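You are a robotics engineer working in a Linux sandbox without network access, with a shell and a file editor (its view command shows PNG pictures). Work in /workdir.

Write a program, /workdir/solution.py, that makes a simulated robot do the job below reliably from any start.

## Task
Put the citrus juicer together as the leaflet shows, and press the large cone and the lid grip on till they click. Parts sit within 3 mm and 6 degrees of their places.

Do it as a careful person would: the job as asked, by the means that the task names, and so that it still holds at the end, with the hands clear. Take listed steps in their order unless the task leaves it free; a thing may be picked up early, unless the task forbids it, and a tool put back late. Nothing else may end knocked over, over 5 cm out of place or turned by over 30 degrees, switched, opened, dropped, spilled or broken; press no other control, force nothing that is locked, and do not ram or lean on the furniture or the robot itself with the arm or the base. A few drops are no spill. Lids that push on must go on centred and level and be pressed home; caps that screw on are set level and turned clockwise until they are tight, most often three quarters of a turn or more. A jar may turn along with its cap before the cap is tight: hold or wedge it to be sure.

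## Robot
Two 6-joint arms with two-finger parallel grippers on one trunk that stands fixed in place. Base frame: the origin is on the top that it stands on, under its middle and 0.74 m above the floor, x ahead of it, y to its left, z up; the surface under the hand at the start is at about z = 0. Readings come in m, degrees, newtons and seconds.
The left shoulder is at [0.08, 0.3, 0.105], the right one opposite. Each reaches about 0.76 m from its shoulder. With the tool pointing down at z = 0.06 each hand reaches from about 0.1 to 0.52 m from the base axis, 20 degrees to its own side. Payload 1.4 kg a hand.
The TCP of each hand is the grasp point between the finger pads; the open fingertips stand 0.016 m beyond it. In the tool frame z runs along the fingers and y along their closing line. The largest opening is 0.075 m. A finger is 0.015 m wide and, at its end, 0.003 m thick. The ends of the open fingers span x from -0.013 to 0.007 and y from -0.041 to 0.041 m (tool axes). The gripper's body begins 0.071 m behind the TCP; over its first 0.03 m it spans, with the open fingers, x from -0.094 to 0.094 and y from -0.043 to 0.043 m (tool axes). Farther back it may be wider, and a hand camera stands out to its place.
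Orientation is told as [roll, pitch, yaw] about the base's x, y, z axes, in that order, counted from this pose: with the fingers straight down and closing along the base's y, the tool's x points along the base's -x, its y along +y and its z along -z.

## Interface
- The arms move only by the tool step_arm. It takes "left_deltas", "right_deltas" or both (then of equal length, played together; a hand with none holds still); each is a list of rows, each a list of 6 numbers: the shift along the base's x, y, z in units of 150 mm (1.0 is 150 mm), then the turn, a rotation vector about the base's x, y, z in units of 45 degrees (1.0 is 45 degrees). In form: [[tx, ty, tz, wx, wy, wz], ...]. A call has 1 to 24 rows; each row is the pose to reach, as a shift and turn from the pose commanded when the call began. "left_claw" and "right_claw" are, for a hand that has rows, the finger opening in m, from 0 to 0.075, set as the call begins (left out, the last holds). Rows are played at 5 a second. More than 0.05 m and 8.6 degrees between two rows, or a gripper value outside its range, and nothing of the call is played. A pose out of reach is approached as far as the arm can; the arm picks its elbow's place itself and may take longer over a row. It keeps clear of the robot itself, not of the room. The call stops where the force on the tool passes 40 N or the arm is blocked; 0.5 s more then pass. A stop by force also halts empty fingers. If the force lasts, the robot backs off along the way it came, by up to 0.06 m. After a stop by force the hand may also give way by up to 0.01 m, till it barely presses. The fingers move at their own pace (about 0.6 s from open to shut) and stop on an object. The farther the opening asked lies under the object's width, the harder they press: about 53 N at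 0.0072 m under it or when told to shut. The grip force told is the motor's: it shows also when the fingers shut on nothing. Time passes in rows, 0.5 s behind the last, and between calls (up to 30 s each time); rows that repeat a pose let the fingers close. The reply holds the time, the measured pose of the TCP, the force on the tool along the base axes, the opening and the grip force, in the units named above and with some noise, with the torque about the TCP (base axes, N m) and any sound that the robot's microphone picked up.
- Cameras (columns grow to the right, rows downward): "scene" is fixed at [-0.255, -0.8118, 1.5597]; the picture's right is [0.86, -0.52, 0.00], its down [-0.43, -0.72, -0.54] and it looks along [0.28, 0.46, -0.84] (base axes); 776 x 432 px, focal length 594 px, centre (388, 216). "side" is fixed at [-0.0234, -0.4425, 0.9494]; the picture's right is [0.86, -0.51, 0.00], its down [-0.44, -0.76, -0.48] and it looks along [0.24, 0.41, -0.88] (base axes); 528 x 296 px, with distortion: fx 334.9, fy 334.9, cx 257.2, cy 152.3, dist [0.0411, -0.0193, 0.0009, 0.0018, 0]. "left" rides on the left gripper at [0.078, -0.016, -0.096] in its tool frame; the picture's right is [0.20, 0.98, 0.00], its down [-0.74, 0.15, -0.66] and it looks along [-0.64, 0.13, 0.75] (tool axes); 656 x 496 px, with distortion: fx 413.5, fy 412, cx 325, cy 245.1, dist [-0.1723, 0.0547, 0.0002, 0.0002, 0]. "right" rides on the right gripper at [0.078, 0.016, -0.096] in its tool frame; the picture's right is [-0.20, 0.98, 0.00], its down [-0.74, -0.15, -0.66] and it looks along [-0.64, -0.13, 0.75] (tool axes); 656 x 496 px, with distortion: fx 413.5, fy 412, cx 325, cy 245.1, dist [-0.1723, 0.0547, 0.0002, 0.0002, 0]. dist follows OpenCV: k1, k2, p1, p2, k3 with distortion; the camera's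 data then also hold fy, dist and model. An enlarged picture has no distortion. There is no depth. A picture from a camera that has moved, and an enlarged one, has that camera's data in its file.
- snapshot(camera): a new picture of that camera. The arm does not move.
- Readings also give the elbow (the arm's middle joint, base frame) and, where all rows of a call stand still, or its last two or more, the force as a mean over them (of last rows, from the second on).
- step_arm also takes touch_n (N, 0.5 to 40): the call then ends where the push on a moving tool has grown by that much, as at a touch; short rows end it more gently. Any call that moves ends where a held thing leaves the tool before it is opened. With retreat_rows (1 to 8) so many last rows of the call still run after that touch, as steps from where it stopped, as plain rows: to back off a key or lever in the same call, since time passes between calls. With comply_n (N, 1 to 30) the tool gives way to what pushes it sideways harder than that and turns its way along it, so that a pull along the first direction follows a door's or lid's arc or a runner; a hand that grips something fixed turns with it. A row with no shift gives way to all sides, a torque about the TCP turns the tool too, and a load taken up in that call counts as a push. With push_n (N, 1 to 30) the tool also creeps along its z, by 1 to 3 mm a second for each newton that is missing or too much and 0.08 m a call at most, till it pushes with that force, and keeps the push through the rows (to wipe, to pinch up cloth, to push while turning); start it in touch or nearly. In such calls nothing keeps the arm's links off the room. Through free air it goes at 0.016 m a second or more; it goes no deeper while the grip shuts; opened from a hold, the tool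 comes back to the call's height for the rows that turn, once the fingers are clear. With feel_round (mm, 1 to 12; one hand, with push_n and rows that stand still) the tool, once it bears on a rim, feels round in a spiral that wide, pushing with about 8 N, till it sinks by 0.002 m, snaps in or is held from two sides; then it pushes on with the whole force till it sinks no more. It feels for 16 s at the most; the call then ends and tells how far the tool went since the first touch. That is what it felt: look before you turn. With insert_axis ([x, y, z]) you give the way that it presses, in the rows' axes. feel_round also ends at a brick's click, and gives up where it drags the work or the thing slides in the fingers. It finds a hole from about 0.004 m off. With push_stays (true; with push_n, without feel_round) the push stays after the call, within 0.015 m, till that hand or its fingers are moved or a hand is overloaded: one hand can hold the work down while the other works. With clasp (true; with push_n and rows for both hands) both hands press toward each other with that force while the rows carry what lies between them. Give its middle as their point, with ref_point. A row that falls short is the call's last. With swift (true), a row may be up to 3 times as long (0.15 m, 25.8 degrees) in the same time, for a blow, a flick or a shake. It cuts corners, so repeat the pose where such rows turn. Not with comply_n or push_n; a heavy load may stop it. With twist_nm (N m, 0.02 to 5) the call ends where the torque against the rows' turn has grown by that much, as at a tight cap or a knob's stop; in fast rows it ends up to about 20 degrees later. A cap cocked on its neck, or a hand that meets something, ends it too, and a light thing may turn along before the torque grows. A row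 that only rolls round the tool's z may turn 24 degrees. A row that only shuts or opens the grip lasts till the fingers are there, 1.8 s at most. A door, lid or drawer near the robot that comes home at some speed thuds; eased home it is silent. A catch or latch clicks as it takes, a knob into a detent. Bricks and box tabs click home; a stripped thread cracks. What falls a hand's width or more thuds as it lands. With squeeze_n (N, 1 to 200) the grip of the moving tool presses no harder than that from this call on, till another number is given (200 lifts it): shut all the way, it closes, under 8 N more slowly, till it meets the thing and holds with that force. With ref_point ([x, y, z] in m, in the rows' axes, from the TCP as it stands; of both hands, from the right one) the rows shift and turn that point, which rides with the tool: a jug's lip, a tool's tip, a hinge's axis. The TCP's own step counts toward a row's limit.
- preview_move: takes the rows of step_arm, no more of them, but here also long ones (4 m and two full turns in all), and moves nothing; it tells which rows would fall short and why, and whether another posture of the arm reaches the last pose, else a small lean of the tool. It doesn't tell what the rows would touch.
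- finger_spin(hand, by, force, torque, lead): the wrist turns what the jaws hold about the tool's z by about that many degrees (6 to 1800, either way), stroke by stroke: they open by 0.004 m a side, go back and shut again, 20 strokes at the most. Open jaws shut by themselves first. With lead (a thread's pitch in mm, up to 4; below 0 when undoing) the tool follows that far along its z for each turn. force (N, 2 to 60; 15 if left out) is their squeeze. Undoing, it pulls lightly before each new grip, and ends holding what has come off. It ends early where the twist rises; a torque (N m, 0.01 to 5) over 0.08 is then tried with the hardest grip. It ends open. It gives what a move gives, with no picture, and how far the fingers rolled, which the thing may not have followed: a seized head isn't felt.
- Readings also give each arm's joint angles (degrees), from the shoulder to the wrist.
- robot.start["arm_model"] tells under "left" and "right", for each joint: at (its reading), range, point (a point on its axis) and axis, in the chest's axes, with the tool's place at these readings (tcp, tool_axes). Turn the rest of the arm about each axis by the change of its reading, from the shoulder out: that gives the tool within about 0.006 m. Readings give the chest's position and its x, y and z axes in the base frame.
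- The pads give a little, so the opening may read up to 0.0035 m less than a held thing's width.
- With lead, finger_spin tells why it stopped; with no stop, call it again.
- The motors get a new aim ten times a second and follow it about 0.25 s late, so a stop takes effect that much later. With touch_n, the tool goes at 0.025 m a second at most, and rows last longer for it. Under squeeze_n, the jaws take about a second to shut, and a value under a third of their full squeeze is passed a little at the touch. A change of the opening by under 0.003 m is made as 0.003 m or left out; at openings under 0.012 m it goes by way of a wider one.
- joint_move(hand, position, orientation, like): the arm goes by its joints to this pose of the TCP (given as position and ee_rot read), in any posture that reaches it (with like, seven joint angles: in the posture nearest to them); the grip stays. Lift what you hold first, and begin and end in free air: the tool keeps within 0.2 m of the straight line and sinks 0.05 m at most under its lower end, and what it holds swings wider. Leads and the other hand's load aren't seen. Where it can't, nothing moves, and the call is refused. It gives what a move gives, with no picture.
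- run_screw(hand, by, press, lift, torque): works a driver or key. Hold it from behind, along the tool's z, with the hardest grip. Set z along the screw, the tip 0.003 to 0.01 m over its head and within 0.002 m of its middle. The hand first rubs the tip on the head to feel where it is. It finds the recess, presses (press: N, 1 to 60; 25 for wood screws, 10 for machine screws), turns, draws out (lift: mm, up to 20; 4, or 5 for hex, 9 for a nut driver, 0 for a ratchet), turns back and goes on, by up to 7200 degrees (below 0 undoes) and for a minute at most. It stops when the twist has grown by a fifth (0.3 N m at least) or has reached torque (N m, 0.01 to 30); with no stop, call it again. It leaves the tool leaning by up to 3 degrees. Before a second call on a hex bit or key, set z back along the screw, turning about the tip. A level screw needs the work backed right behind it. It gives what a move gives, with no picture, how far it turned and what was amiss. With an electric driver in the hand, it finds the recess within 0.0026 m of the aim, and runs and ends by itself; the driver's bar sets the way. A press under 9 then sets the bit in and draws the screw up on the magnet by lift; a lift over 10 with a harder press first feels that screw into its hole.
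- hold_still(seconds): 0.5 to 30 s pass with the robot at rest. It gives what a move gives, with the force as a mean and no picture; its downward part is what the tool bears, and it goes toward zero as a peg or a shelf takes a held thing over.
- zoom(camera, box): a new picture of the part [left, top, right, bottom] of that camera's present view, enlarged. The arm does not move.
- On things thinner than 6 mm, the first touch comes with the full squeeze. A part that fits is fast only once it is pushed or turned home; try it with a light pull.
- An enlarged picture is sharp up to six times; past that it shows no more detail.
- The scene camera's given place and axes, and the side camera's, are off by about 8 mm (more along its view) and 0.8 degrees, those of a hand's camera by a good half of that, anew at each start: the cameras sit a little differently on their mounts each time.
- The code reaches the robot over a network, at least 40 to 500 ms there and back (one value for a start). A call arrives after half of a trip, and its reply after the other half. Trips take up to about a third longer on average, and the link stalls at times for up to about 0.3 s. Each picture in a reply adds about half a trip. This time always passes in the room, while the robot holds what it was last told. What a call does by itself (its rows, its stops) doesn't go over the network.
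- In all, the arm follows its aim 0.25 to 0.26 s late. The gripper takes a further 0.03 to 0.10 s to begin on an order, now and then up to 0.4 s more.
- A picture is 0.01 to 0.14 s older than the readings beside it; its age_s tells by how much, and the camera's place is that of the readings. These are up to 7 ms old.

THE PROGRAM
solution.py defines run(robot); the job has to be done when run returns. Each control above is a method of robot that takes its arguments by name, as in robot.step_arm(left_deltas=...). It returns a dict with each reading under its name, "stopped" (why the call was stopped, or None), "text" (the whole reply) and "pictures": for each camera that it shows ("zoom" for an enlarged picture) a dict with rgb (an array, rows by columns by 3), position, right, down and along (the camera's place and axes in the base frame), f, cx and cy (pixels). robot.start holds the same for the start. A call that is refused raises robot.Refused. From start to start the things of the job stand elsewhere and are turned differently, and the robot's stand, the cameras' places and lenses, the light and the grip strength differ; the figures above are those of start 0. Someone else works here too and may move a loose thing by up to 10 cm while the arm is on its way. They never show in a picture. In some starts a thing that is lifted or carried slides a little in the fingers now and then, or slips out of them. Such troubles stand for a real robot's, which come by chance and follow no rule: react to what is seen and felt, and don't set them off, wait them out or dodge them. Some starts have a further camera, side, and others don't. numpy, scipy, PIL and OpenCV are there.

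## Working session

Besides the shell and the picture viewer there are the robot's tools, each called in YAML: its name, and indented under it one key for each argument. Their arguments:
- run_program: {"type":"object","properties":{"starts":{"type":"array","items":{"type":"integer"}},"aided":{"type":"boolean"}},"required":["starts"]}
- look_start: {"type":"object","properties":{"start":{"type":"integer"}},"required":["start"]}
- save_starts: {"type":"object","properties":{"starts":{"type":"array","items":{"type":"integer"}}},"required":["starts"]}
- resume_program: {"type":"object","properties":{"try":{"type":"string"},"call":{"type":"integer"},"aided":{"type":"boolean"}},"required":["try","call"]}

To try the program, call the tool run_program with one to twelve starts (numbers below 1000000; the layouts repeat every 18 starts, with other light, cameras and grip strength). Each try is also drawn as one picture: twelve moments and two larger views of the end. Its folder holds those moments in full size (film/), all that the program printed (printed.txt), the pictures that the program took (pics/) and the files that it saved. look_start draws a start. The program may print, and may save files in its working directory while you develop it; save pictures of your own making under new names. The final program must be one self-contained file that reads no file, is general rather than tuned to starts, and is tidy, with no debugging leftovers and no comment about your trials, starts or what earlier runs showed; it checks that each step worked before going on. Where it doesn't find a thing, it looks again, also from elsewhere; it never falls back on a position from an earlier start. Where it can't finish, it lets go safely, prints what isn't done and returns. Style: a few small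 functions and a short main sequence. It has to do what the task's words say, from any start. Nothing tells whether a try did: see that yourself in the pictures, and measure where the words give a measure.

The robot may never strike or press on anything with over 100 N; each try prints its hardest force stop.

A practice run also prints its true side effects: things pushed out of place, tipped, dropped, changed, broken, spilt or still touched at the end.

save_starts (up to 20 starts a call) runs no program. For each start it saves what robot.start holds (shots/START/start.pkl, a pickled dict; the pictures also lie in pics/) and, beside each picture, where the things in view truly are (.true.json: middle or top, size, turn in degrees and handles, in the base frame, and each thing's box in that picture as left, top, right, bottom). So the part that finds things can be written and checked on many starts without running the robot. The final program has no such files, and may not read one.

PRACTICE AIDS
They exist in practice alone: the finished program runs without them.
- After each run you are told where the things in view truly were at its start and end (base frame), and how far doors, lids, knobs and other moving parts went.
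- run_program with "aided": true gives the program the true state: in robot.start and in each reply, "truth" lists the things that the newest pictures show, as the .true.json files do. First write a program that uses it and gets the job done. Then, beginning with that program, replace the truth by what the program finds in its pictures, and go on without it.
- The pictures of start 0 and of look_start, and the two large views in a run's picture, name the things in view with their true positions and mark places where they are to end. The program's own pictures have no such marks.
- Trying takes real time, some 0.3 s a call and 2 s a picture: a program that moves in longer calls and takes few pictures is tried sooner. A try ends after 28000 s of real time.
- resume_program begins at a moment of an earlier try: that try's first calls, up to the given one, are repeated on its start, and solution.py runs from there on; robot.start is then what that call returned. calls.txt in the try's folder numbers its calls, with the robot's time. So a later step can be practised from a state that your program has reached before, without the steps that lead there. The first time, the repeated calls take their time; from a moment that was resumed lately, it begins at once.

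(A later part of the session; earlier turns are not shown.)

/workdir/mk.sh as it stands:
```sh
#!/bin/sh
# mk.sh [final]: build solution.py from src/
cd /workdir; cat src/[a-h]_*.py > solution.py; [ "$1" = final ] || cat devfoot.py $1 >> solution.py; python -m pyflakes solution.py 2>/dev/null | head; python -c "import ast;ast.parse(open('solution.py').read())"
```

```bash
cd /workdir && ./mk.sh && cat src/d_*.py src/e_*.py
```

```text
# ---------------------------------------------------------------- what is known

class Belief:
    """A Kalman filter over the errors of all poses. An owner's sway is the Jacobian of its pose."""

    def __init__(self):
        self.cov, self.owners = np.zeros((0, 0)), []

    def enrol(self, owner, spread):
        owner.slots = len(self.cov) + np.arange(len(spread))
        self.cov = block_diag(self.cov, np.diag(np.square(spread)))
        self.owners.append(owner)

    def widen(self, slots, spread, keep=1.):
        self.cov[slots] *= keep
        self.cov[:, slots] *= keep
        self.cov[slots, slots] += np.square(spread)

    def surprise(self, jacobian, miss, noise):
        return miss @ np.linalg.solve(jacobian @ self.cov @ jacobian.T + noise, miss)

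    def update(self, jacobian, miss, noise):
        total = jacobian @ self.cov @ jacobian.T + noise
        gain = np.linalg.solve(total, jacobian @ self.cov).T
        self.cov -= gain @ total @ gain.T
        self.cov = (self.cov + self.cov.T) / 2
        for owner in self.owners:
            owner.correct(gain[owner.slots] @ miss)


class Placed:
    """Something whose pose is known relative to its carrier: an arm, a part, or None for the table."""

    def __init__(self, belief, spread, carrier=None, local=None):
        self.belief, self.carrier, self.local = belief, carrier, local
        belief.enrol(self, spread)

    def place(self):
        return self.carrier.place() @ self.local if self.carrier else self.local

    def sway(self):
        sway = self.carrier.sway() if self.carrier else np.zeros((6, len(self.belief.cov)))
        sway[:, self.slots] += adjoint(self.place())
        return sway

    def correct(self, step):
        if self.local is not None:
            self.local = self.local @ pose(step[3:], step[:3])

    def put(self, at):
        self.local = inv(self.carrier.place()) @ at if self.carrier else at


class Part(Placed):
    """A shape, and what is known of its pose."""

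    def __init__(self, belief, name, shape, design=None, carrier=None, local=None):
        super().__init__(belief, np.full(6, 2e-4), carrier, local)
        self.name, self.shape, self.design = name, shape, design
        self.trust, self.clicked, self.last_seen = 0., False, None

    @property
    def known(self):
        return self.local is not None and (not isinstance(self.carrier, Part) or self.carrier.known)

    def middle(self):
        return self.shape.middle(self.place())

    def sample(self):
        return self.shape.sample(self.place())

    def forget(self):
        self.last_seen, self.carrier, self.local = self.place(), None, None

    def unsettle(self, shift, turn, keep=1.):
        self.belief.widen(self.slots, [shift] * 3 + [turn] * 3, keep)

    def hand_to(self, carrier):
        """From now on it moves with another carrier."""
        at, before = self.place(), self.sway()
        self.carrier = carrier
        self.put(at)
        transfer = np.eye(len(self.belief.cov))
        transfer[self.slots] += adjoint(inv(at)) @ (before - self.sway())
        self.belief.cov = transfer @ self.belief.cov @ transfer.T

    def lies_at(self, height, give, level=None):
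        """Tell the belief how high its lowest point is, within give, and that it is upright within level."""
        at = self.place()
        jacobian = (adjoint(pose(shift=-at[:3, 3])) @ self.sway())[2:5]
        miss = np.r_[height - apply(at, self.shape.skin)[:, 2].min(), turn_between(at[:3, 2], Z)[:2]]
        self.belief.update(jacobian, miss, np.diag([give, level or 99, level or 99]) ** 2)


def camera_pose(picture):
    return framed([picture[axis] for axis in ('right', 'down', 'along')], picture['position'])


class Eye(Placed):
    """A camera, on an arm or fixed in the room."""

    def __init__(self, cell, name, arm=None):
        super().__init__(cell.belief, np.array([.008, .008, .012, .014, .014, .014]) * (.57 if arm else 1), arm)
        self.cell, self.name, self.lens = cell, name, cell.robot.start['pictures'][name]
        self.size = np.array(self.lens['rgb'].shape[1::-1])
        self.put(camera_pose(self.lens))
        self.as_read = self.local

    def picture(self, points=None):
        """A picture without distortion, enlarged to these points."""
        low, high = np.zeros(2), self.size
        if points is not None:
            local = apply(inv(self.place()), points)
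            ray = np.clip(local[:, :2] / np.maximum(local[:, 2:], .01), -1, 1)
            r2, (k1, k2) = (ray ** 2).sum(1, keepdims=True), self.lens.get('dist', (0, 0))[:2]
            uv = ray * (1 + k1 * r2 + k2 * r2 ** 2) * self.lens['f'] + [self.lens['cx'], self.lens['cy']]
            half = self.size / 2 * np.clip((np.ptp(uv, axis=0) / self.size).max(), 1 / 6, 1)
            centre = np.clip((uv.min(0) + uv.max(0)) / 2, half, self.size - half)
            low, high = centre - half, centre + half
        shot = self.cell.call('zoom', camera=self.name, box=[int(v) for v in (*low, *high)])['pictures']['zoom']
        if self.carrier:
            self.carrier.note(camera_pose(shot) @ inv(self.as_read), self.carrier.joints)
        return View(self.place(), shot['f'], (shot['cx'] - .5, shot['cy'] - .5), shot['rgb'].shape[1::-1], shot['rgb'])

    def aim(self, view, part):
        """Bring a view's pose and blockers up to date for a look at a part."""
        view.at, view.blockers = self.place(), self.cell.blockers(self, part)

    def jacobian(self, part):
        """How the errors shift and turn a part as this camera sees it."""
        return adjoint(pose(shift=-part.middle())) @ (part.sway() - self.sway())

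    def doubt(self, part):
        jacobian = self.jacobian(part)
        return jacobian @ self.belief.cov @ jacobian.T

    def surround(self, part, margin):
        """Points around all the room that a part may take up."""
        margin += 2.5 * np.sqrt(np.diag(self.doubt(part))[:3].max())
        ways = np.vstack([np.eye(3), -np.eye(3)]) * margin
        return (apply(part.place(), part.shape.hull.corners)[:, None] + ways).reshape(-1, 3)

    def look(self, *parts, reach=0.):
        """Measure parts in one close picture. The last is sought within reach of where it is expected.
        Tells whether the picture shows that one."""
        view = self.picture(np.vstack([self.surround(part, .004 + reach * .7) for part in parts]))
        for part in parts[:-1]:
            self.measure(view, part)
        return self.measure(view, parts[-1], reach)

    def finds(self, part):
        """Look for a part where it is expected, and then as far as someone may have moved it."""
        return self.look(part, reach=.02) or self.look(part, reach=.11)

    def measure(self, view, part, reach=0.):
        self.aim(view, part)
        shape, guess, doubt = part.shape, part.place(), 3 * self.doubt(part) + loose(.001, DEG)
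        spread = np.sqrt(np.diag(doubt)[:3].max())
        found = fit(view, shape, guess, doubt)
        if spread > .008 or (reach and found.score < shape.sure + .15):
            plane = view.at[:3, :2].T if isinstance(part.carrier, Arm) else np.array([X, Y])
            guesses = likely_shifts(view, shape, guess, min(max(reach, 1.5 * spread), .11), plane)
            fits = [fit(view, shape, at, view.along(shape, at, .006, max(spread, reach / 6))) for at in guesses]
            found = best_fit([found] + [far for far in fits if far.score > found.score + .04])
        return self.absorb(part, found, sought=reach > 0)

    def absorb(self, part, found, sought=True):
        """Let a fit correct the belief, if it is good enough to be the part. A part of the juicer
        is taken to be far from its place only if it was sought, and then the whole juicer is."""
        if found.score < .8 * part.shape.sure:
            return False
        middle = part.shape.middle(found.at)
        miss = np.r_[middle - part.middle(), change(part.place(), found.at)[3:]]
        ray = middle - self.place()[:3, 3]
        noise = found.cov + loose(2.5e-4, .4 * DEG) + block_diag(np.outer(ray, ray) * .007 ** 2, np.zeros((3, 3)))
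        if not part.shape.keyed:
            noise[3:, 3:] += np.outer(found.at[:3, 2], found.at[:3, 2])
        if self.belief.surprise(self.jacobian(part), miss, noise) > 20:
            fast = part in self.cell.stack or part is self.cell.socket
            if fast and not sought:
                return False
            (self.cell.base if fast else part).unsettle(norm(miss[:3]), norm(miss[3:]))
        self.belief.update(self.jacobian(part), miss, noise)
        return True

    def find_turn(self, part, period):
        """Find how a part is turned about its axis."""
        view = self.picture(apply(part.place(), part.shape.envelope))
        self.aim(view, part)
        doubt, axis = 3 * self.doubt(part) + loose(.001, DEG), part.place()[:3, 2]
        doubt[3:, 3:] += np.outer(axis, axis) * (5 * DEG) ** 2
        found = best_fit(fit(view, part.shape, part.place() @ pose(Z * turn), doubt)
                         for turn in np.arange(0, period, 10 * DEG))
        if found.score >= part.shape.sure:
            part.local = part.local @ pose(Z * change(np.eye(4), inv(part.place()) @ found.at)[5])
            self.belief.widen(part.slots[5:], .2, 0)
        return self.absorb(part, found)


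# ---------------------------------------------------------------- the arms

JOINTS = [0, 1, 3, 4, 5, 6]
NOD, FLEX = ([1], [2]), ([3, 4], [0, 1])  # the shoulder for height, the wrist for the two ways across
FRICTION = np.array([.25, .85, .75, .7, .5, .5]) * DEG
STIFFNESS = np.array([80, 80, 80, 10, 10, 10])
SLACK = np.array([.12, .12, .15, .25, .25, .25]) * DEG
ELBOW_STRAIGHT = 20 * DEG


class Chain:
    """The kinematics of an arm as its readings have them."""

    def __init__(self, start, side):
        model, chest = start['arm_model'][side], framed(start['chest axes'], start['chest position'])
        self.zero, self.limits = np.radians(model['at'])[JOINTS], np.radians(model['range'])[JOINTS]
        self.limits[2, 0] = ELBOW_STRAIGHT
        self.points = apply(chest, np.array(model['point'])[JOINTS])
        self.axes = unit(np.array(model['axis'])[JOINTS]) @ chest[:3, :3].T
        self.tool = chest @ framed(model['tool_axes'], model['tcp'])
        self.screws = np.zeros((6, 4, 4))
        self.screws[:, :3, :3], self.screws[:, :3, 3] = skew(self.axes), np.cross(self.points, self.axes)

    def forward(self, joints):
        """Tool poses, joint axes and joint places."""
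        angles = (joints - self.zero)[..., None, None]
        links = np.eye(4) + np.sin(angles) * self.screws + (1 - np.cos(angles)) * (self.screws @ self.screws)
        for i in range(1, 6):
            links[..., i, :, :] = links[..., i - 1, :, :] @ links[..., i, :, :]
        axes, points = ((links[..., :3, :3] @ v[..., None])[..., 0] for v in (self.axes, self.points))
        return links[..., 5, :, :] @ self.tool, axes, points + links[..., :3, 3]

    def solve(self, goals, seed=None):
        """Joint angles for tool poses, and how far they are from their limits (-1: out of reach)."""
        joints = np.tile(self.zero if seed is None else seed, goals.shape[:-2] + (1,))
        if seed is None:
            wrist = goals[..., :3, 3] - .16 * goals[..., :3, 2] - self.points[0]
            joints[..., 0] = np.arctan2(wrist[..., 1], wrist[..., 0]) * self.axes[0, 2]
        for _ in range(16):
            at, axes, points = self.forward(joints)
            miss = change(at, goals) * [1, 1, 1, .2, .2, .2]
            if abs(miss).max() < 2e-5:
                break
            pull = np.concatenate([np.cross(axes, at[..., None, :3, 3] - points), .2 * axes], -1)
            step = np.linalg.solve(pull @ pull.swapaxes(-1, -2) + 1e-5 * np.eye(6), pull @ miss[..., None])[..., 0]
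            step /= np.maximum(1, 2 * abs(step).max(-1, keepdims=True))
            joints = np.clip(joints + step, *self.limits.T)
        room = np.minimum(joints - self.limits[:, 0], self.limits[:, 1] - joints).min(-1)
        return joints, np.where(norm(miss, axis=-1) < .001, room, -1)


class Arm:
    """An arm. Its true pose is its reading with the errors of its stand and of its joints."""

    def __init__(self, cell, side):
        self.cell, self.side, self.chain = cell, side, Chain(cell.robot.start, side)
        self.shoulder, self.joints, self.load = self.chain.points[0], self.chain.zero, None
        self.stand, self.offsets, self.slack = np.eye(4), np.zeros(6), np.zeros(6)
        self.friction = np.outer([-1, 1], FRICTION)
        cell.belief.enrol(self, np.r_[[.004] * 3, [.01] * 3, [.012] * 3, [.04] * 3, SLACK])
        self.read(cell.robot.start)
        self.aimed, self.eye = self.joints, Eye(cell, side, self)
        self.fingers = Part(cell.belief, 'fingers', OPEN_FINGERS, carrier=self, local=np.eye(4))

    def read(self, reply):
        turn = Rotation.from_euler('xyz', reply[self.side + '_ee_rot'], degrees=True).as_rotvec()
        at = pose(turn, reply[self.side + '_position']) @ pointing(0, 0)
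        self.note(at, np.radians(reply[self.side + '_joint angles'])[JOINTS])
        self.opening = reply[self.side + '_grip_width']

    def note(self, at, joints):
        """Take in a new reading of the tool's pose. The joints' slack changes as they move."""
        joints = self.chain.solve(at, joints)[0]
        keep = np.exp(-max(norm(joints - self.joints) - .002, 0) / .4)
        self.cell.belief.widen(self.slots[12:], SLACK * np.sqrt(1 - keep ** 2), keep)
        self.joints, self.slack = joints, self.slack * keep

    def posture(self, joints):
        """True tool pose, joint axes and joint places for these readings."""
        at, axes, points = self.chain.forward(joints + self.offsets + self.slack)
        return self.stand @ at, axes @ self.stand[:3, :3].T, apply(self.stand, points)

    def place(self):
        return self.posture(self.joints)[0]

    def solve(self, goals, near=False):
        """Readings that bring the tool truly to these poses, and their room to the limits."""
        error = self.offsets + self.slack
        joints, room = self.chain.solve(inv(self.stand) @ goals, self.joints + error if near else None)
        return joints - error, room - abs(error[2])

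    def sway(self):
        _, axes, points = self.posture(self.joints)
        turns = np.c_[np.cross(points, axes), axes].T
        sway = np.zeros((6, len(self.cell.belief.cov)))
        sway[:, self.slots] = np.hstack([adjoint(pose(shift=self.shoulder)), turns, turns])
        return sway

    def correct(self, step):
        self.stand = changed(self.stand, step[:6], self.shoulder)
        self.offsets, self.slack = self.offsets + step[6:12], self.slack + step[12:]

    def bearing(self, point):
        return np.arctan2(*(point - self.shoulder)[1::-1])

    def nodded(self, joints, angle):
        """A posture, raised by the shoulder."""
        return joints - np.eye(6)[1] * angle

    def turned(self, joints, outward):
        """A posture, turned by an angle from straight ahead toward the arm's own side."""
        return np.r_[np.sign(self.shoulder[1]) * self.chain.axes[0, 2] * outward, joints[1:]]

    def solids(self, opening):
        """Fingers, hand and camera, each with its pose in the tool's frame."""
        fingers = [(finger, pose(shift=Y * side * opening / 2)) for finger, side in zip(FINGERS, (1, -1))]
        return fingers + [(solid, np.eye(4)) for solid in HAND] + [(CAMERA, self.eye.local)]

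    def skeleton(self, joints):
        """The tool's pose, and the line through the links up to the motor that juts out of the wrist."""
        tool, axes, points = self.posture(joints)
        return tool, np.vstack([points[:5], points[4] + .03 * axes[4] * np.sign(axes[4] @ (points[4] - points[5]))])

    def body(self):
        """The solids of the hand and the links, each with its pose."""
        tool, pivots = self.skeleton(self.joints)
        links = [Solid(np.vstack([a + LINK.corners, b + LINK.corners])) for a, b in zip(pivots, pivots[1:])]
        return [(solid, tool @ at) for solid, at in self.solids(self.opening)] + [(link, np.eye(4)) for link in links]

    def command(self, aims, opening=None, **options):
        """Send the joints' aims, one for each row."""
        aims = np.clip(aims, *(self.chain.limits + [DEG / 2, -DEG / 2]).T)
        if opening is not None:
            options[self.side + '_claw'] = float(np.clip(opening, 0, WIDEST))
        for rows in np.array_split(aims, (len(aims) + 23) // 24):
            poses = self.chain.forward(np.vstack([self.aimed, rows]))[0]
            deltas = change(poses[0], poses[1:]) / np.repeat([.15, 45 * DEG], 3)
            reply = self.cell.call('step_arm', **{self.side + '_deltas': deltas.tolist()}, **options)
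            stop = reply['stopped'] or ('out of reach' in reply['text'] and 'a pose is out of reach')
            self.aimed = self.joints if stop else rows[-1]
            if self.load and self.opening < .6 * self.load.design.pinch[2] - .001:
                part, self.load = self.load, None
                self.cell.lose(part)
                raise Setback(f'the {part.name} slipped out')
            if stop or 'leant on' in reply['text']:
                raise Setback(stop or 'an arm touched something')

    def play(self, path, opening=None, free=True):
        """Follow a path of readings, each joint aimed past it by what its friction holds back.
        In free air, what the joints end off the path tells their friction better."""
        weight, lead, aims = self.load.design.weight if self.load else 0, np.zeros(6), []
        for step, joints in zip(np.diff([self.joints, *path], axis=0), path):
            lead = np.clip(lead + 10 * step, *self.friction)
            aims.append(joints + lead + self.strain(joints, weight))
        self.command(self.ramp(aims[0])[:-1] + aims + [aims[-1], aims[-1], aims[-1] - lead], opening)
        if free:
            self.friction += (self.friction == lead) * (path[-1] - self.joints) / 4
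            self.friction = np.clip(self.friction, np.outer([-1.7, .3], FRICTION), np.outer([-.3, 1.7], FRICTION))

    def strain(self, joints, force):
        """How far past a posture the soft joints are aimed to bear a downward force at the pads."""
        tool, axes, points = self.chain.forward(joints)
        return np.cross(axes, apply(tool, PAD * Z) - points)[:, 2] * force / STIFFNESS

    def ramp(self, aim):
        """Small steps from the last aim to another."""
        return list(np.linspace(self.aimed, aim, int(abs(aim - self.aimed).sum() / (4 * DEG)) + 2)[1:])

    def glide(self, goal, stride=.008, free=True):
        """Move the tool in a straight line."""
        step = change(self.place(), goal)
        count = int(max(norm(step[:3]) / stride, norm(step[3:]) / (3 * DEG))) + 3
        path, room = self.solve(changed(self.place(), np.outer(eased(count), step)), near=True)
        if room[-1] < -.5:
            raise Setback('a pose is out of reach')
        self.play(path, free=free)

    def nudge(self, point, shift, joints, ways):
        """Shift a point that moves with the tool by a few joints alone, which spares the others' friction."""
        _, axes, points = self.posture(self.joints)
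        pull, step = np.cross(axes, point - points)[np.ix_(joints, ways)], np.zeros(6)
        step[joints] = np.linalg.lstsq(pull.T, shift[ways], rcond=.2)[0]
        self.play(self.joints + np.outer(eased(3 + int(norm(shift[ways]) / .002)), step), free=False)

    def settle(self, goal, within, spot=PAD * Z, free=True):
        """Glide to a pose, and nudge a spot of the tool's frame to where it should be. Tells what is left."""
        for _ in range(6):
            point = apply(self.place(), spot)
            miss = apply(goal, spot) - point
            if norm(miss[:2]) > .003 or abs(miss[2]) > .006 or norm(change(self.place(), goal)[3:]) > 2 * DEG:
                self.glide(goal, .005, free)
            elif abs(miss[2]) > within + .001:
                self.nudge(point, miss, *NOD)
            elif norm(miss[:2]) > within:
                self.nudge(point, miss, *FLEX)
            else:
                break
        return norm(apply(goal, spot) - apply(self.place(), spot))

    def relax(self):
        self.command(self.ramp(self.joints) + [self.joints])

    def grip(self, opening, **options):
        """Rest where the arm is, and move the fingers."""
        self.command(self.ramp(self.joints) + [self.joints] * 5, opening, **options)

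    def bear_down(self, tool, force):
        """Push the pads straight down from a tool pose, by the give of the joints."""
        joints = self.solve(tool, near=True)[0]
        lead = self.strain(joints, -force)
        aim = joints + lead + np.clip(lead, -FRICTION, FRICTION)
        self.command(self.ramp(aim) + [aim])
```

```bash
cd /workdir && cat src/f_*.py src/g_*.py
```

```text
# ---------------------------------------------------------------- the cell, and planning in it

BOARD = .008
AMPLE = np.array([.04, .025, .02, .02, .015])
PERCHES = np.radians([(0, -15, 80, 80, 90, 0), (0, 2, 72, 62, 90, 0)])


class Cell:
    """The robot and the parts."""

    def __init__(self, robot):
        self.robot, self.belief = robot, Belief()
        self.arms, self.scene = [Arm(self, 'left'), Arm(self, 'right')], Eye(self, 'scene')
        self.base = Part(self.belief, 'base', BASE)
        self.steps = [Part(self.belief, design.name, design.shape, design) for design in STEPS]
        self.shaft, self.jug = self.steps[:2]
        self.socket = Part(self.belief, 'socket', SOCKET, carrier=self.base, local=raised(np.eye(4), .0553))
        self.handle = Part(self.belief, 'handle', HANDLE, carrier=self.jug)
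        self.holder = Part(self.belief, 'holder', RACKED_SHAFT)
        self.parts = [self.base, *self.steps, self.socket, self.handle, self.holder]
        self.stack, self.spots, self.front, self.whim = [self.base], [], .48, 0.

    def call(self, control, **arguments):
        try:
            reply = getattr(self.robot, control)(**arguments)
        except self.robot.Refused as refusal:
            raise Setback(str(refusal)) from None
        for arm in self.arms:
            if control != 'zoom':
                arm.read(reply)
            if arm.load and any(sound in reply.get('heard', '') for sound in ('snap', 'click')):
                arm.load.clicked = on_juicer(self, arm.load.place())
        return reply

    def lose(self, part):
        """A part has left the fingers. Over the juicer it has most likely fallen to its seat."""
        if on_juicer(self, part.place()):
            part.hand_to(self.base)
            part.put(on_axis(self, part))
            part.unsettle(.007, 8 * DEG)
        else:
            part.forget()

    def other(self, arm):
        return self.arms[arm is self.arms[0]]

    def guide(self, part, height):
        """The part on which another is centred when its foot is this high over the base's."""
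        name = part.design.host if height > part.design.entry - .012 else part.design.bed
        return next(p for p in self.parts if p.name == name)

    def blockers(self, eye, part, own=True):
        """The arms and parts that may hide a part from a camera."""
        if part and part.shape is OPEN_FINGERS:
            return []
        arms = [solid for arm in self.arms for solid in arm.body()[:3 * own if arm.eye is eye else None]]
        return arms + [(p.shape, p.place()) for p in [self.base, *self.steps, self.holder]
                       if p.known and p is not part and (part is self.shaft or not p.shape.clear)
                       and not (part is self.socket and p is self.base)]


class Room:
    """The free room for an arm. Parts that it works on may come closer; so may a load's foot."""

    def __init__(self, arm, close=(), absent=(), alone=False):
        cell, self.arm = arm.cell, arm
        known = [p for p in cell.parts if p.known]
        carried = [p for p in known if arm in (p.carrier, getattr(p.carrier, 'carrier', None))]
        self.load = [(p.shape.hull, inv(arm.place()) @ p.place()) for p in carried if p not in absent]
        clouds = [(apply(p.place(), p.shape.skin), .01 * (p in close)) for p in known
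                  if p not in carried and p not in absent]
        post = np.mean([a.shoulder for a in cell.arms], 0) * [0, 1, 0] - .03 * X
        clouds.append((apply(pose(shift=post), POST.skin), -.02))
        if not alone:
            other = cell.other(arm)
            clouds += [(apply(at, solid.skin), -.015) for solid, at in other.body()]
        self.points = np.vstack([points for points, _ in clouds])
        self.spare = np.concatenate([np.full(len(points), spare) for points, spare in clouds])
        self.front = max([p.middle()[0] + p.shape.radius for p in known if p not in carried] + [cell.front])

    def behind_front(self, points):
        """How far points stay back from where the leaflet may stand."""
        return (self.front + .03 + .35 * points[:, 2] - points[:, 0]).min()

    def gaps(self, joints, opening, floor=BOARD):
        """How far the arm and its load stay from the parts, the rest of the robot, the arm itself,
        the table and the front. floor: how low the fingers may come."""
        tool, pivots = self.arm.skeleton(joints)
        near, apart = norm(self.points - apply(tool, -.08 * Z), axis=1) < .26, np.ones(len(self.points))
        own = np.vstack([np.linspace(pivots[0] * [1, 1, 0], pivots[0] + .05 * Z, 6), np.linspace(*pivots[1:3], 10)])
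        gaps = [(1, 1, self.behind_front(pivots) - .045)]
        for i, (solid, at) in enumerate(self.arm.solids(opening) + self.load):
            corners, back = apply(tool @ at, solid.corners), inv(tool @ at)
            apart[near] = np.minimum(apart[near], solid.gaps(apply(back, self.points[near])))
            gaps.append(((solid.gaps(apply(back, own)) - np.repeat([.046, .038], [6, 10])).min(),
                         corners[:, 2].min() - (floor if i < 2 else max(floor, BOARD)), self.behind_front(corners)))
        for a, b in zip(pivots[1:], pivots[2:]):
            along = np.clip((self.points - a) @ (b - a) / norm(b - a) ** 2, 0, 1)
            apart = np.minimum(apart, norm(self.points - a - along[:, None] * (b - a), axis=1) - .042)
        return np.r_[[(apart + self.spare)[group].min(initial=1) for group in (self.spare >= 0, self.spare < 0)],
                     np.min(gaps, 0)]


def sweep(arm, start, end):
    """A gentle path in the joints from one posture to another."""
    poses = arm.chain.forward(np.linspace(start, end, 11))[0]
    steps = change(poses[:-1], poses[1:])
    count = int(16 * max(norm(steps[:, :3], axis=1).max() / .04, norm(steps[:, 3:], axis=1).max() / (6 * DEG))) + 3
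    return start + np.outer(eased(count), end - start)


def ways(arm, start, goal):
    """Paths between two postures: the direct one, then ones by more and more raised postures."""
    corners = [[start, goal], [np.r_[start[0], goal[1:]], goal], [start, np.r_[goal[0], start[1:]]]]
    routes = [[arm.nodded(joints, angle) for joints in route] for angle in (0, .15, .4) for route in corners]
    for headings in ([(start[0] + goal[0]) / 2], [start[0]], [goal[0]], [start[0], goal[0]]):
        routes += [[np.r_[heading, perch[1:]] for heading in headings] for perch in PERCHES]
    for route in routes:
        stops = [start, *route, goal]
        yield np.vstack([sweep(arm, a, b) for a, b in zip(stops, stops[1:]) if (a != b).any()] + [goal])


def travel(arm, goal, opening=None):
    """Go to a posture by the first way that leaves ample room, or else by the one that leaves most.
    The farther the tool is from both ends, the more room it should have."""
    room, ends, width = Room(arm), np.array([arm.joints, goal]), max(arm.opening, opening or 0)
    at_ends = np.array([room.gaps(joints, width) for joints in ends])
    least, best, best_cost = np.minimum(at_ends.min(0), .007) - .002, None, np.inf
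    for path in ways(arm, *ends):
        tools = arm.chain.forward(np.vstack([ends, path]))[0][:, :3, 3]
        ample = np.minimum((at_ends + .4 * norm(tools[2:, None] - tools[:2], axis=2)[..., None]).min(1), AMPLE)
        lack = ((ample - [room.gaps(joints, width) for joints in path]) / (ample - least)).clip(0)
        cost = (lack ** 4).sum() + .001 * len(path)
        if lack.max() < 1 and cost < best_cost:
            best, best_cost = path, cost
        if lack.max() < .25:
            break
    if best is None:
        raise Setback('no way is free')
    arm.play(best, opening)


def park(arm):
    goal = arm.turned(PERCHES[0], 20 * DEG)
    if norm(arm.joints - goal) > .15:
        travel(arm, goal, None if arm.load else WIDEST)


def viewpoint(arm, points, part=None, slope=45 * DEG, distance=.28, aside=0., clear=.03, alone=False):
    """The posture from which the camera best shows these points, near the wished slope, distance
    and bearing of its look, and how far it falls short of that."""
    target, room, eye = points.mean(0), Room(arm, alone=alone), arm.eye
    sight = unit(eye.local[:3, 2] - .33 * eye.local[:3, 1])
    turn, tilt, length = grid(np.arange(-60, 61, 15) * DEG, np.arange(-20, 66, 10) * DEG,
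                              distance * np.array([.65, .8, 1, 1.2, 1.45, 1.75]))
    tools = pointing(arm.bearing(target) + turn, tilt)
    tools[:, :3, 3] = target - (tools[:, :3, :3] @ (eye.local[:3, 3] + np.outer(length, sight))[..., None])[..., 0]
    joints, leeway = arm.solve(tools)
    cost = abs(np.arcsin(-tools[:, 2, :3] @ sight) - slope) + abs(np.log(length / distance)) + .5 * abs(turn - aside)
    cost += arm.cell.whim * RANDOM.random(len(cost))
    blockers, best, best_cost = arm.cell.blockers(eye, part, own=False), None, np.inf
    floor = .05 if all(p.known for p in arm.cell.steps) else .1
    for i in np.argsort(cost):
        if cost[i] < best_cost and leeway[i] > 5 * DEG and room.gaps(joints[i], WIDEST, floor).min() > clear:
            view = View(tools[i] @ eye.local, .87 * eye.lens['f'], eye.size / 2, eye.size)
            view.blockers = [(solid, tools[i] @ at) for solid, at in arm.solids(WIDEST)[:3]] + blockers
            total = cost[i] + 2 * (1 - view.shows(points).mean())
            if total < best_cost:
                best, best_cost = joints[i], total
    return best_cost, best


def view_from(arm, points, part=None, **wishes):
    """Go where the camera shows these points. Tells whether there is such a place."""
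    joints = viewpoint(arm, points, part, **wishes)[1]
    if joints is not None:
        travel(arm, joints, WIDEST)
    return joints is not None


def inspect(cell, points, part=None, **wishes):
    """Bring the hand camera that can see these points best to them, and return that camera."""
    arm = min(cell.arms, key=lambda arm: viewpoint(arm, points, part, alone=True, **wishes)[0])
    park(cell.other(arm))
    view_from(arm, points, part, **wishes)
    return arm.eye


# ---------------------------------------------------------------- choosing grasps

LEANS = np.arange(-180, 180, 5) * DEG


def span(part):
    """How wide the fingers open to take a part."""
    return min(part.design.pinch[2] + part.design.gape, WIDEST)


def grasps(part):
    """Tool poses in a part's frame, one for each side and lean."""
    radius, height, _ = part.design.pinch
    side, lean = grid([1, -1] if radius else [0], LEANS)
    pads = pose(Z * 30 * DEG * part.shape.keyed, np.outer(side * radius, Y) + height * Z)
    return pads @ pointing(0, lean) @ pose(shift=-PAD * Z)


def lowest(part, at):
    return apply(at, part.shape.skin)[:, 2].min()


def on_juicer(cell, at):
    return norm((at - cell.base.place())[:2, 3]) < .08


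def rise(cell, part, at):
    """How far above this pose the part, or the fingers round it, are clear of what is there."""
    own = apply(at, part.shape.skin)[:, 2].max() - apply(at, part.design.pinch[1] * Z)[2] + .025
    if not on_juicer(cell, at):
        return own
    return max(own, max(apply(p.place(), p.shape.skin)[:, 2].max() for p in cell.stack) + .015 - lowest(part, at))


def ratings(arm, part, at, holds):
    """For each of the holds: how well the arm has the part at this pose and above it (0: not at all,
    1: easily), and the tool's pose at the best spin about the part's axis."""
    cell, there = arm.cell, not arm.load and np.allclose(at, part.place())
    room = Room(arm, [part] + cell.stack * bool(on_juicer(cell, at)), [] if there else [part], alone=True)
    spins = pose(np.outer(np.arange(0, 360, 60 if part.shape.keyed else 15) * DEG, Z))
    tools = at @ spins @ holds[:, None]
    rating, floor = np.zeros(tools.shape[:2]), lowest(part, at) - .01
    tried = tuple(np.nonzero((tools[..., 2, 2] < -.15) & (abs(tools[..., 2, 1]) < .45)))
    if len(tried[0]):
        joints, leeway = arm.solve(raised(tools[tried][:, None], np.array([0, rise(cell, part, at)])))
        ease = np.minimum(leeway.min(1) / (15 * DEG), 1) - .06 * norm(joints[:, 0, 4:] - [np.pi / 2, 0], axis=1) \
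            - .1 * joints[:, 0, 1].clip(0) ** 2 - .35 * np.arccos(-tools[tried][:, 2, 2]) ** 2
        ease *= 1 - cell.whim * RANDOM.random(len(ease))
        for k in np.argsort(-ease):
            hold, spin = tried[0][k], tried[1][k]
            if ease[k] > max(rating[hold].max(), .1):
                gap = min(room.gaps(q, span(part), floor).min() for q in joints[k])
                rating[hold, spin] = ease[k] * np.clip(gap / .012, 0, 1)
    return rating.max(1), tools[np.arange(len(tools)), rating.argmax(1)]


def on_axis(cell, part, height=None):
    """The centred pose at which a part's foot is this high over the base's, by default at its seat."""
    height = height or part.design.seat
    guide, base = cell.guide(part, height).place(), cell.base.place()
    at = guide @ pose(shift=Z * (height - (inv(base) @ guide)[2, 3]))
    return changed(at, np.r_[0, 0, 0, turn_between(at[:3, 2], base[:3, 2])])


def stations(arm, part, tilts):
    """Poses in which an arm may lay a part down, at the handiest of the places that have been cleared."""
    taken = np.vstack([p.sample() for p in arm.cell.parts if p.known and part not in (p, p.carrier)])
    free = [spot for spot in arm.cell.spots if norm((taken - spot)[:, :2], axis=1).min() > part.shape.size + .01]
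    return [pose(shift=spot + BOARD * Z) @ rest for rest in rests(part.shape, tilts, 30)
            for spot in sorted(free, key=lambda spot: abs(norm((spot - arm.shoulder)[:2]) - .33))[:1]]


def plan(cell, part):
    """The arm and its tool's pose to take a part, and where to bring it: onto the juicer (None) if one
    grasp serves at both ends, or else to the pose on the table from which it gets there most easily.
    Onto its side a part may be let drop from a tilt of 15 degrees."""
    holds, at = grasps(part), part.place()
    takes, tools = map(np.array, zip(*[ratings(arm, part, at, holds) for arm in cell.arms]))
    ends, rated = [None], [[ratings(arm, part, on_axis(cell, part), holds)[0] for arm in cell.arms]]
    if np.minimum(takes, rated[0]).max() < .3:
        ends += [end for arm in cell.arms for end in stations(arm, part, [0, *part.shape.tilts()])]
        rated += [[ratings(arm, part, end, holds)[0] for arm in cell.arms] for end in ends[1:]]
    rated = np.array(rated)
    lying = np.array([end is not None and abs(end[2, 2]) < .9 for end in ends])[:, None, None]
    puts = np.maximum(rated, .8 * lying * np.maximum(np.roll(rated, 3, -1), np.roll(rated, -3, -1)))
    links, worth = np.minimum(rated[:, None], puts).max((2, 3)), np.eye(len(ends))[0]
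    for _ in range(3):
        worth[1:] = .6 * np.minimum(links[1:], worth).max(1)
    rating = np.minimum(np.minimum(takes, puts), worth[:, None, None]) * (1 + .2 * takes * puts)
    end, side, hold = np.unravel_index(rating.argmax(), rating.shape)
    if rating.max() < .03:
        raise Setback(f'there is no way to take the {part.name}')
    return cell.arms[side], tools[side, hold], ends[end]
# ---------------------------------------------------------------- finding the parts

TILE = np.column_stack(grid(np.arange(-.05, .05, .003), np.arange(-.05, .05, .003), [0]))
TABLE = np.column_stack(grid(np.arange(.1, .61, .1), np.arange(-.6, .71, .1), [BOARD / 2]))
PATCH = np.column_stack(grid(np.linspace(-.11, .11, 5), np.linspace(-.11, .11, 5), [BOARD]))
LOOKOUT = np.radians([0, -20, 100, 84, 90, 0])


def rests(shape, tilts, step):
    """The poses in which a shape lies at these tilts, toward bearings so many degrees apart."""
    return [shape.resting(tilt, bearing) for tilt in tilts
            for bearing in np.arange(0, 360 if .1 < tilt < 3 else 1, step) * DEG]


def sightings(view, shape, fallen):
    """The poses on the table at which a shape best matches a view."""
    probes = shape.middle(np.eye(4)) + .6 * shape.radius * np.array([X, Y, -X, -Y, 0 * X])
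    found, poses = [], rests(shape, [0, 15 * DEG, *shape.tilts()] if fallen else [0], 20)
    for centre in TABLE[view.frames(TABLE + probes[-1], .05)]:
        places = centre + TILE
        places = places[view.tinted(shape, view.project(places[:, None] + probes)).mean(1) > .4]
        if len(places) and view.shows(shape.sample(pose(shift=places.mean(0)))).mean() > .4:
            for rest in poses:
                scores = view.matches(shape, pose(shift=places.mean(0)) @ rest, places - places.mean(0))
                found += [(scores[i], pose(shift=places[i]) @ rest) for i in peaks(scores, places, .012, 2)]
    return [at for _, at in sorted(found, key=lambda sighting: -sighting[0])[:8 if fallen else 4]]


def rivals(cell, part, at):
    """The parts that are thought to be where this part would be."""
    return [p for p in [cell.base, *cell.steps, cell.holder] if p.known and p is not part and p.carrier is None
            and norm(p.middle() - part.shape.middle(at)) < .6 * (p.shape.radius + part.shape.radius)]


def has_boss(view, at):
    """Whether the picture shows the base's dark boss on its light top."""
    boss, top = (view.sample(view.project(apply(at, Shape.ring(r, z, 12, 0)[None, :, :3])))
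                 for r, z in ((.009, .075), (.04, .0553)))
    return np.median(boss) < .6 * np.median(top)


def detect(eye, views, part, fallen, hints=()):
    """Seek a part on the table, and take the best fit that has its colour and no better explanation."""
    cell, shape, fits = eye.cell, part.shape, []
    for view in views:
        eye.aim(view, part)
        for guess in [*hints, *sightings(view, shape, fallen or bool(shape.tint))]:
            found = fit(view, shape, guess, view.along(shape, guess, .006, .025))
            overlap, upright = view.overlap(shape, found.at), 1 + .1 * np.digitize(found.at[2, 2], (.9, .99))
            expected = any(norm(shape.middle(found.at) - shape.middle(hint)) < .01 for hint in hints[:1])
            least = shape.sure + (-.04 if shape.tint and overlap > .7 else 0 if expected else .08)
            if (found.score > least and overlap > .4 and view.shows(shape.sample(found.at)).mean() > .6
                    and all(p.trust < found.score for p in rivals(cell, part, found.at))
                    and (shape is not BASE or has_boss(view, found.at))):
                fits.append(((found.score * overlap) ** 3 * found.edges * upright, found))
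    if fits:
        found = max(fits, key=lambda rated: rated[0])[1]
        for rival in rivals(cell, part, found.at):
            rival.forget()
        part.local, part.trust = found.at, found.score
        part.unsettle(.1, .3, keep=0)
        eye.absorb(part, found)
        part.lies_at(*(0, .0005, .2 * DEG) if part is cell.base else (BOARD / 2, .004))


def scan(eye, wanted=(), fallen=False):
    """Look over the table. Measure the parts that are known, and seek the wanted ones that are not."""
    cell = eye.cell
    strips = [np.column_stack(grid([.1, .58], [y - .2, y + .2], [0, .05])) for y in (-.38, -.1, .18, .46)]
    views = [eye.picture(points) for points in ([None] if eye.carrier else strips)]
    for view, part in itertools.product(views, [cell.base, *cell.steps, cell.holder]):
        if eye.carrier and part.known and part.carrier is None and part.shape is not HOLDER:
            eye.aim(view, part)
            if view.shows(part.sample()).mean() > .8:
                eye.measure(view, part)
    for part in sorted(wanted, key=lambda p: -p.shape.sure):
        if not part.known:
            detect(eye, views, part, fallen)


def lookouts(cell, wanted):
    """The cameras one after another, each brought to a place from which it looks over the table."""
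    yield from (arm.eye for arm in cell.arms)
    for part in wanted:
        if not part.known and part.last_seen is not None:
            with contextlib.suppress(Setback):
                yield inspect(cell, PATCH + part.last_seen[:3, 3] * [1, 1, 0], slope=65 * DEG, distance=.35)
    for arm in cell.arms:
        park(arm)
    yield cell.scene
    for heading, arm in itertools.product((-55, -20, 30, 0), cell.arms[::-1]):
        with contextlib.suppress(Setback):
            park(cell.other(arm))
            travel(arm, arm.turned(LOOKOUT, heading * DEG))
        yield from (arm.eye, cell.scene)


def seek(cell, wanted):
    """Look for parts from one place after another till they are found."""
    for fallen in (False, True):
        eyes = lookouts(cell, wanted)
        while not all(part.known for part in wanted) and (eye := next(eyes, None)):
            scan(eye, wanted, fallen)
    for part in wanted:
        if not part.known:
            raise Setback(f'the {part.name} is nowhere to be seen')


def examine(cell, part):
    """Look closely at a part on the table, and find out anew how it lies and how it is turned."""
    eye = inspect(cell, part.sample(), part, distance=.2 + 1.5 * part.shape.size)
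    if part is cell.shaft:
        eye.find_turn(part, 60 * DEG)
        return
    view = eye.picture(eye.surround(part, .015))
    eye.aim(view, part)
    hints = [part.place(), *likely_shifts(view, part.shape, part.place(), .03, np.array([X, Y]))]
    part.forget()
    detect(eye, [view], part, part.last_seen[2, 2] < .9, hints)
    if not part.known:
        scan(eye, [part])
        raise Setback(f'the {part.name} is not where it was')
    if part is cell.jug:
        cell.handle.local = np.eye(4)
        eye.find_turn(cell.handle, 360 * DEG)


def marker(cell):
    """The part of the juicer that shows best where it stands."""
    return max(cell.stack, key=lambda part: part.shape.radius * (not part.shape.clear))


def has_moved(arm):
    """Measure where the juicer stands, if need be from a better place. Tells whether it has been moved."""
    cell, eye, post, before = arm.cell, arm.eye, arm.joints, arm.cell.base.middle()
    marks = [part for part in cell.stack[::-1] if part.shape.radius >= BASE.radius and part is not cell.jug]
    if not any(eye.look(mark, reach=.02) for mark in marks[:2]):
        view_from(arm, np.vstack([mark.sample() for mark in marks]), cell.base, slope=30 * DEG, distance=.35)
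        if not any(eye.finds(mark) for mark in marks[::-1]):
            raise Setback('the juicer is not where it was')
    if norm(cell.base.middle() - before) < .02:
        if norm(arm.joints - post) > .05:
            travel(arm, post)
        return False
    cell.base.lies_at(0, .001, .3 * DEG)
    if cell.jug in cell.stack:
        eye.find_turn(cell.handle, 360 * DEG)
    elif cell.shaft not in cell.stack:
        eye.find_turn(cell.socket, 60 * DEG)
    return True


def wake(cell):
    """Raise the hands, and learn from the fingers in the pictures how the cameras sit."""
    for arm in cell.arms:
        arm.glide(pose(shift=arm.place()[:3, 3] * [1, 1, 0] + .2 * Z) @ pointing(0, 22 * DEG), .02)
        arm.eye.look(arm.fingers)
    for arm in cell.arms:
        park(arm)
        arm.eye.look(arm.fingers)


def survey(cell):
    """Find the parts, and learn by looks at the base from several places how the arms are off."""
    wanted = [cell.base, cell.holder, *cell.steps[1:]]
    scan(cell.scene, wanted)
    seek(cell, [cell.base])
    for arm in cell.arms[::-1]:
        park(cell.other(arm))
        for aside in (-30 * DEG, 30 * DEG):
            view_from(arm, cell.base.sample(), cell.base, slope=45 * DEG + aside / 3, aside=aside)
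            if not arm.eye.finds(cell.base):
                cell.base.forget()
                raise Setback('the base is not where it was')
            scan(arm.eye, wanted)
        arm.eye.find_turn(cell.socket, 60 * DEG)
    cell.base.trust = 1.
    with contextlib.suppress(Setback):
        seek(cell, wanted)
    seek(cell, [cell.holder, cell.jug])
    cell.shaft.local, cell.holder.shape = cell.holder.place(), HOLDER
    cell.shaft.unsettle(.005, 3 * DEG)
    examine(cell, cell.jug)
```

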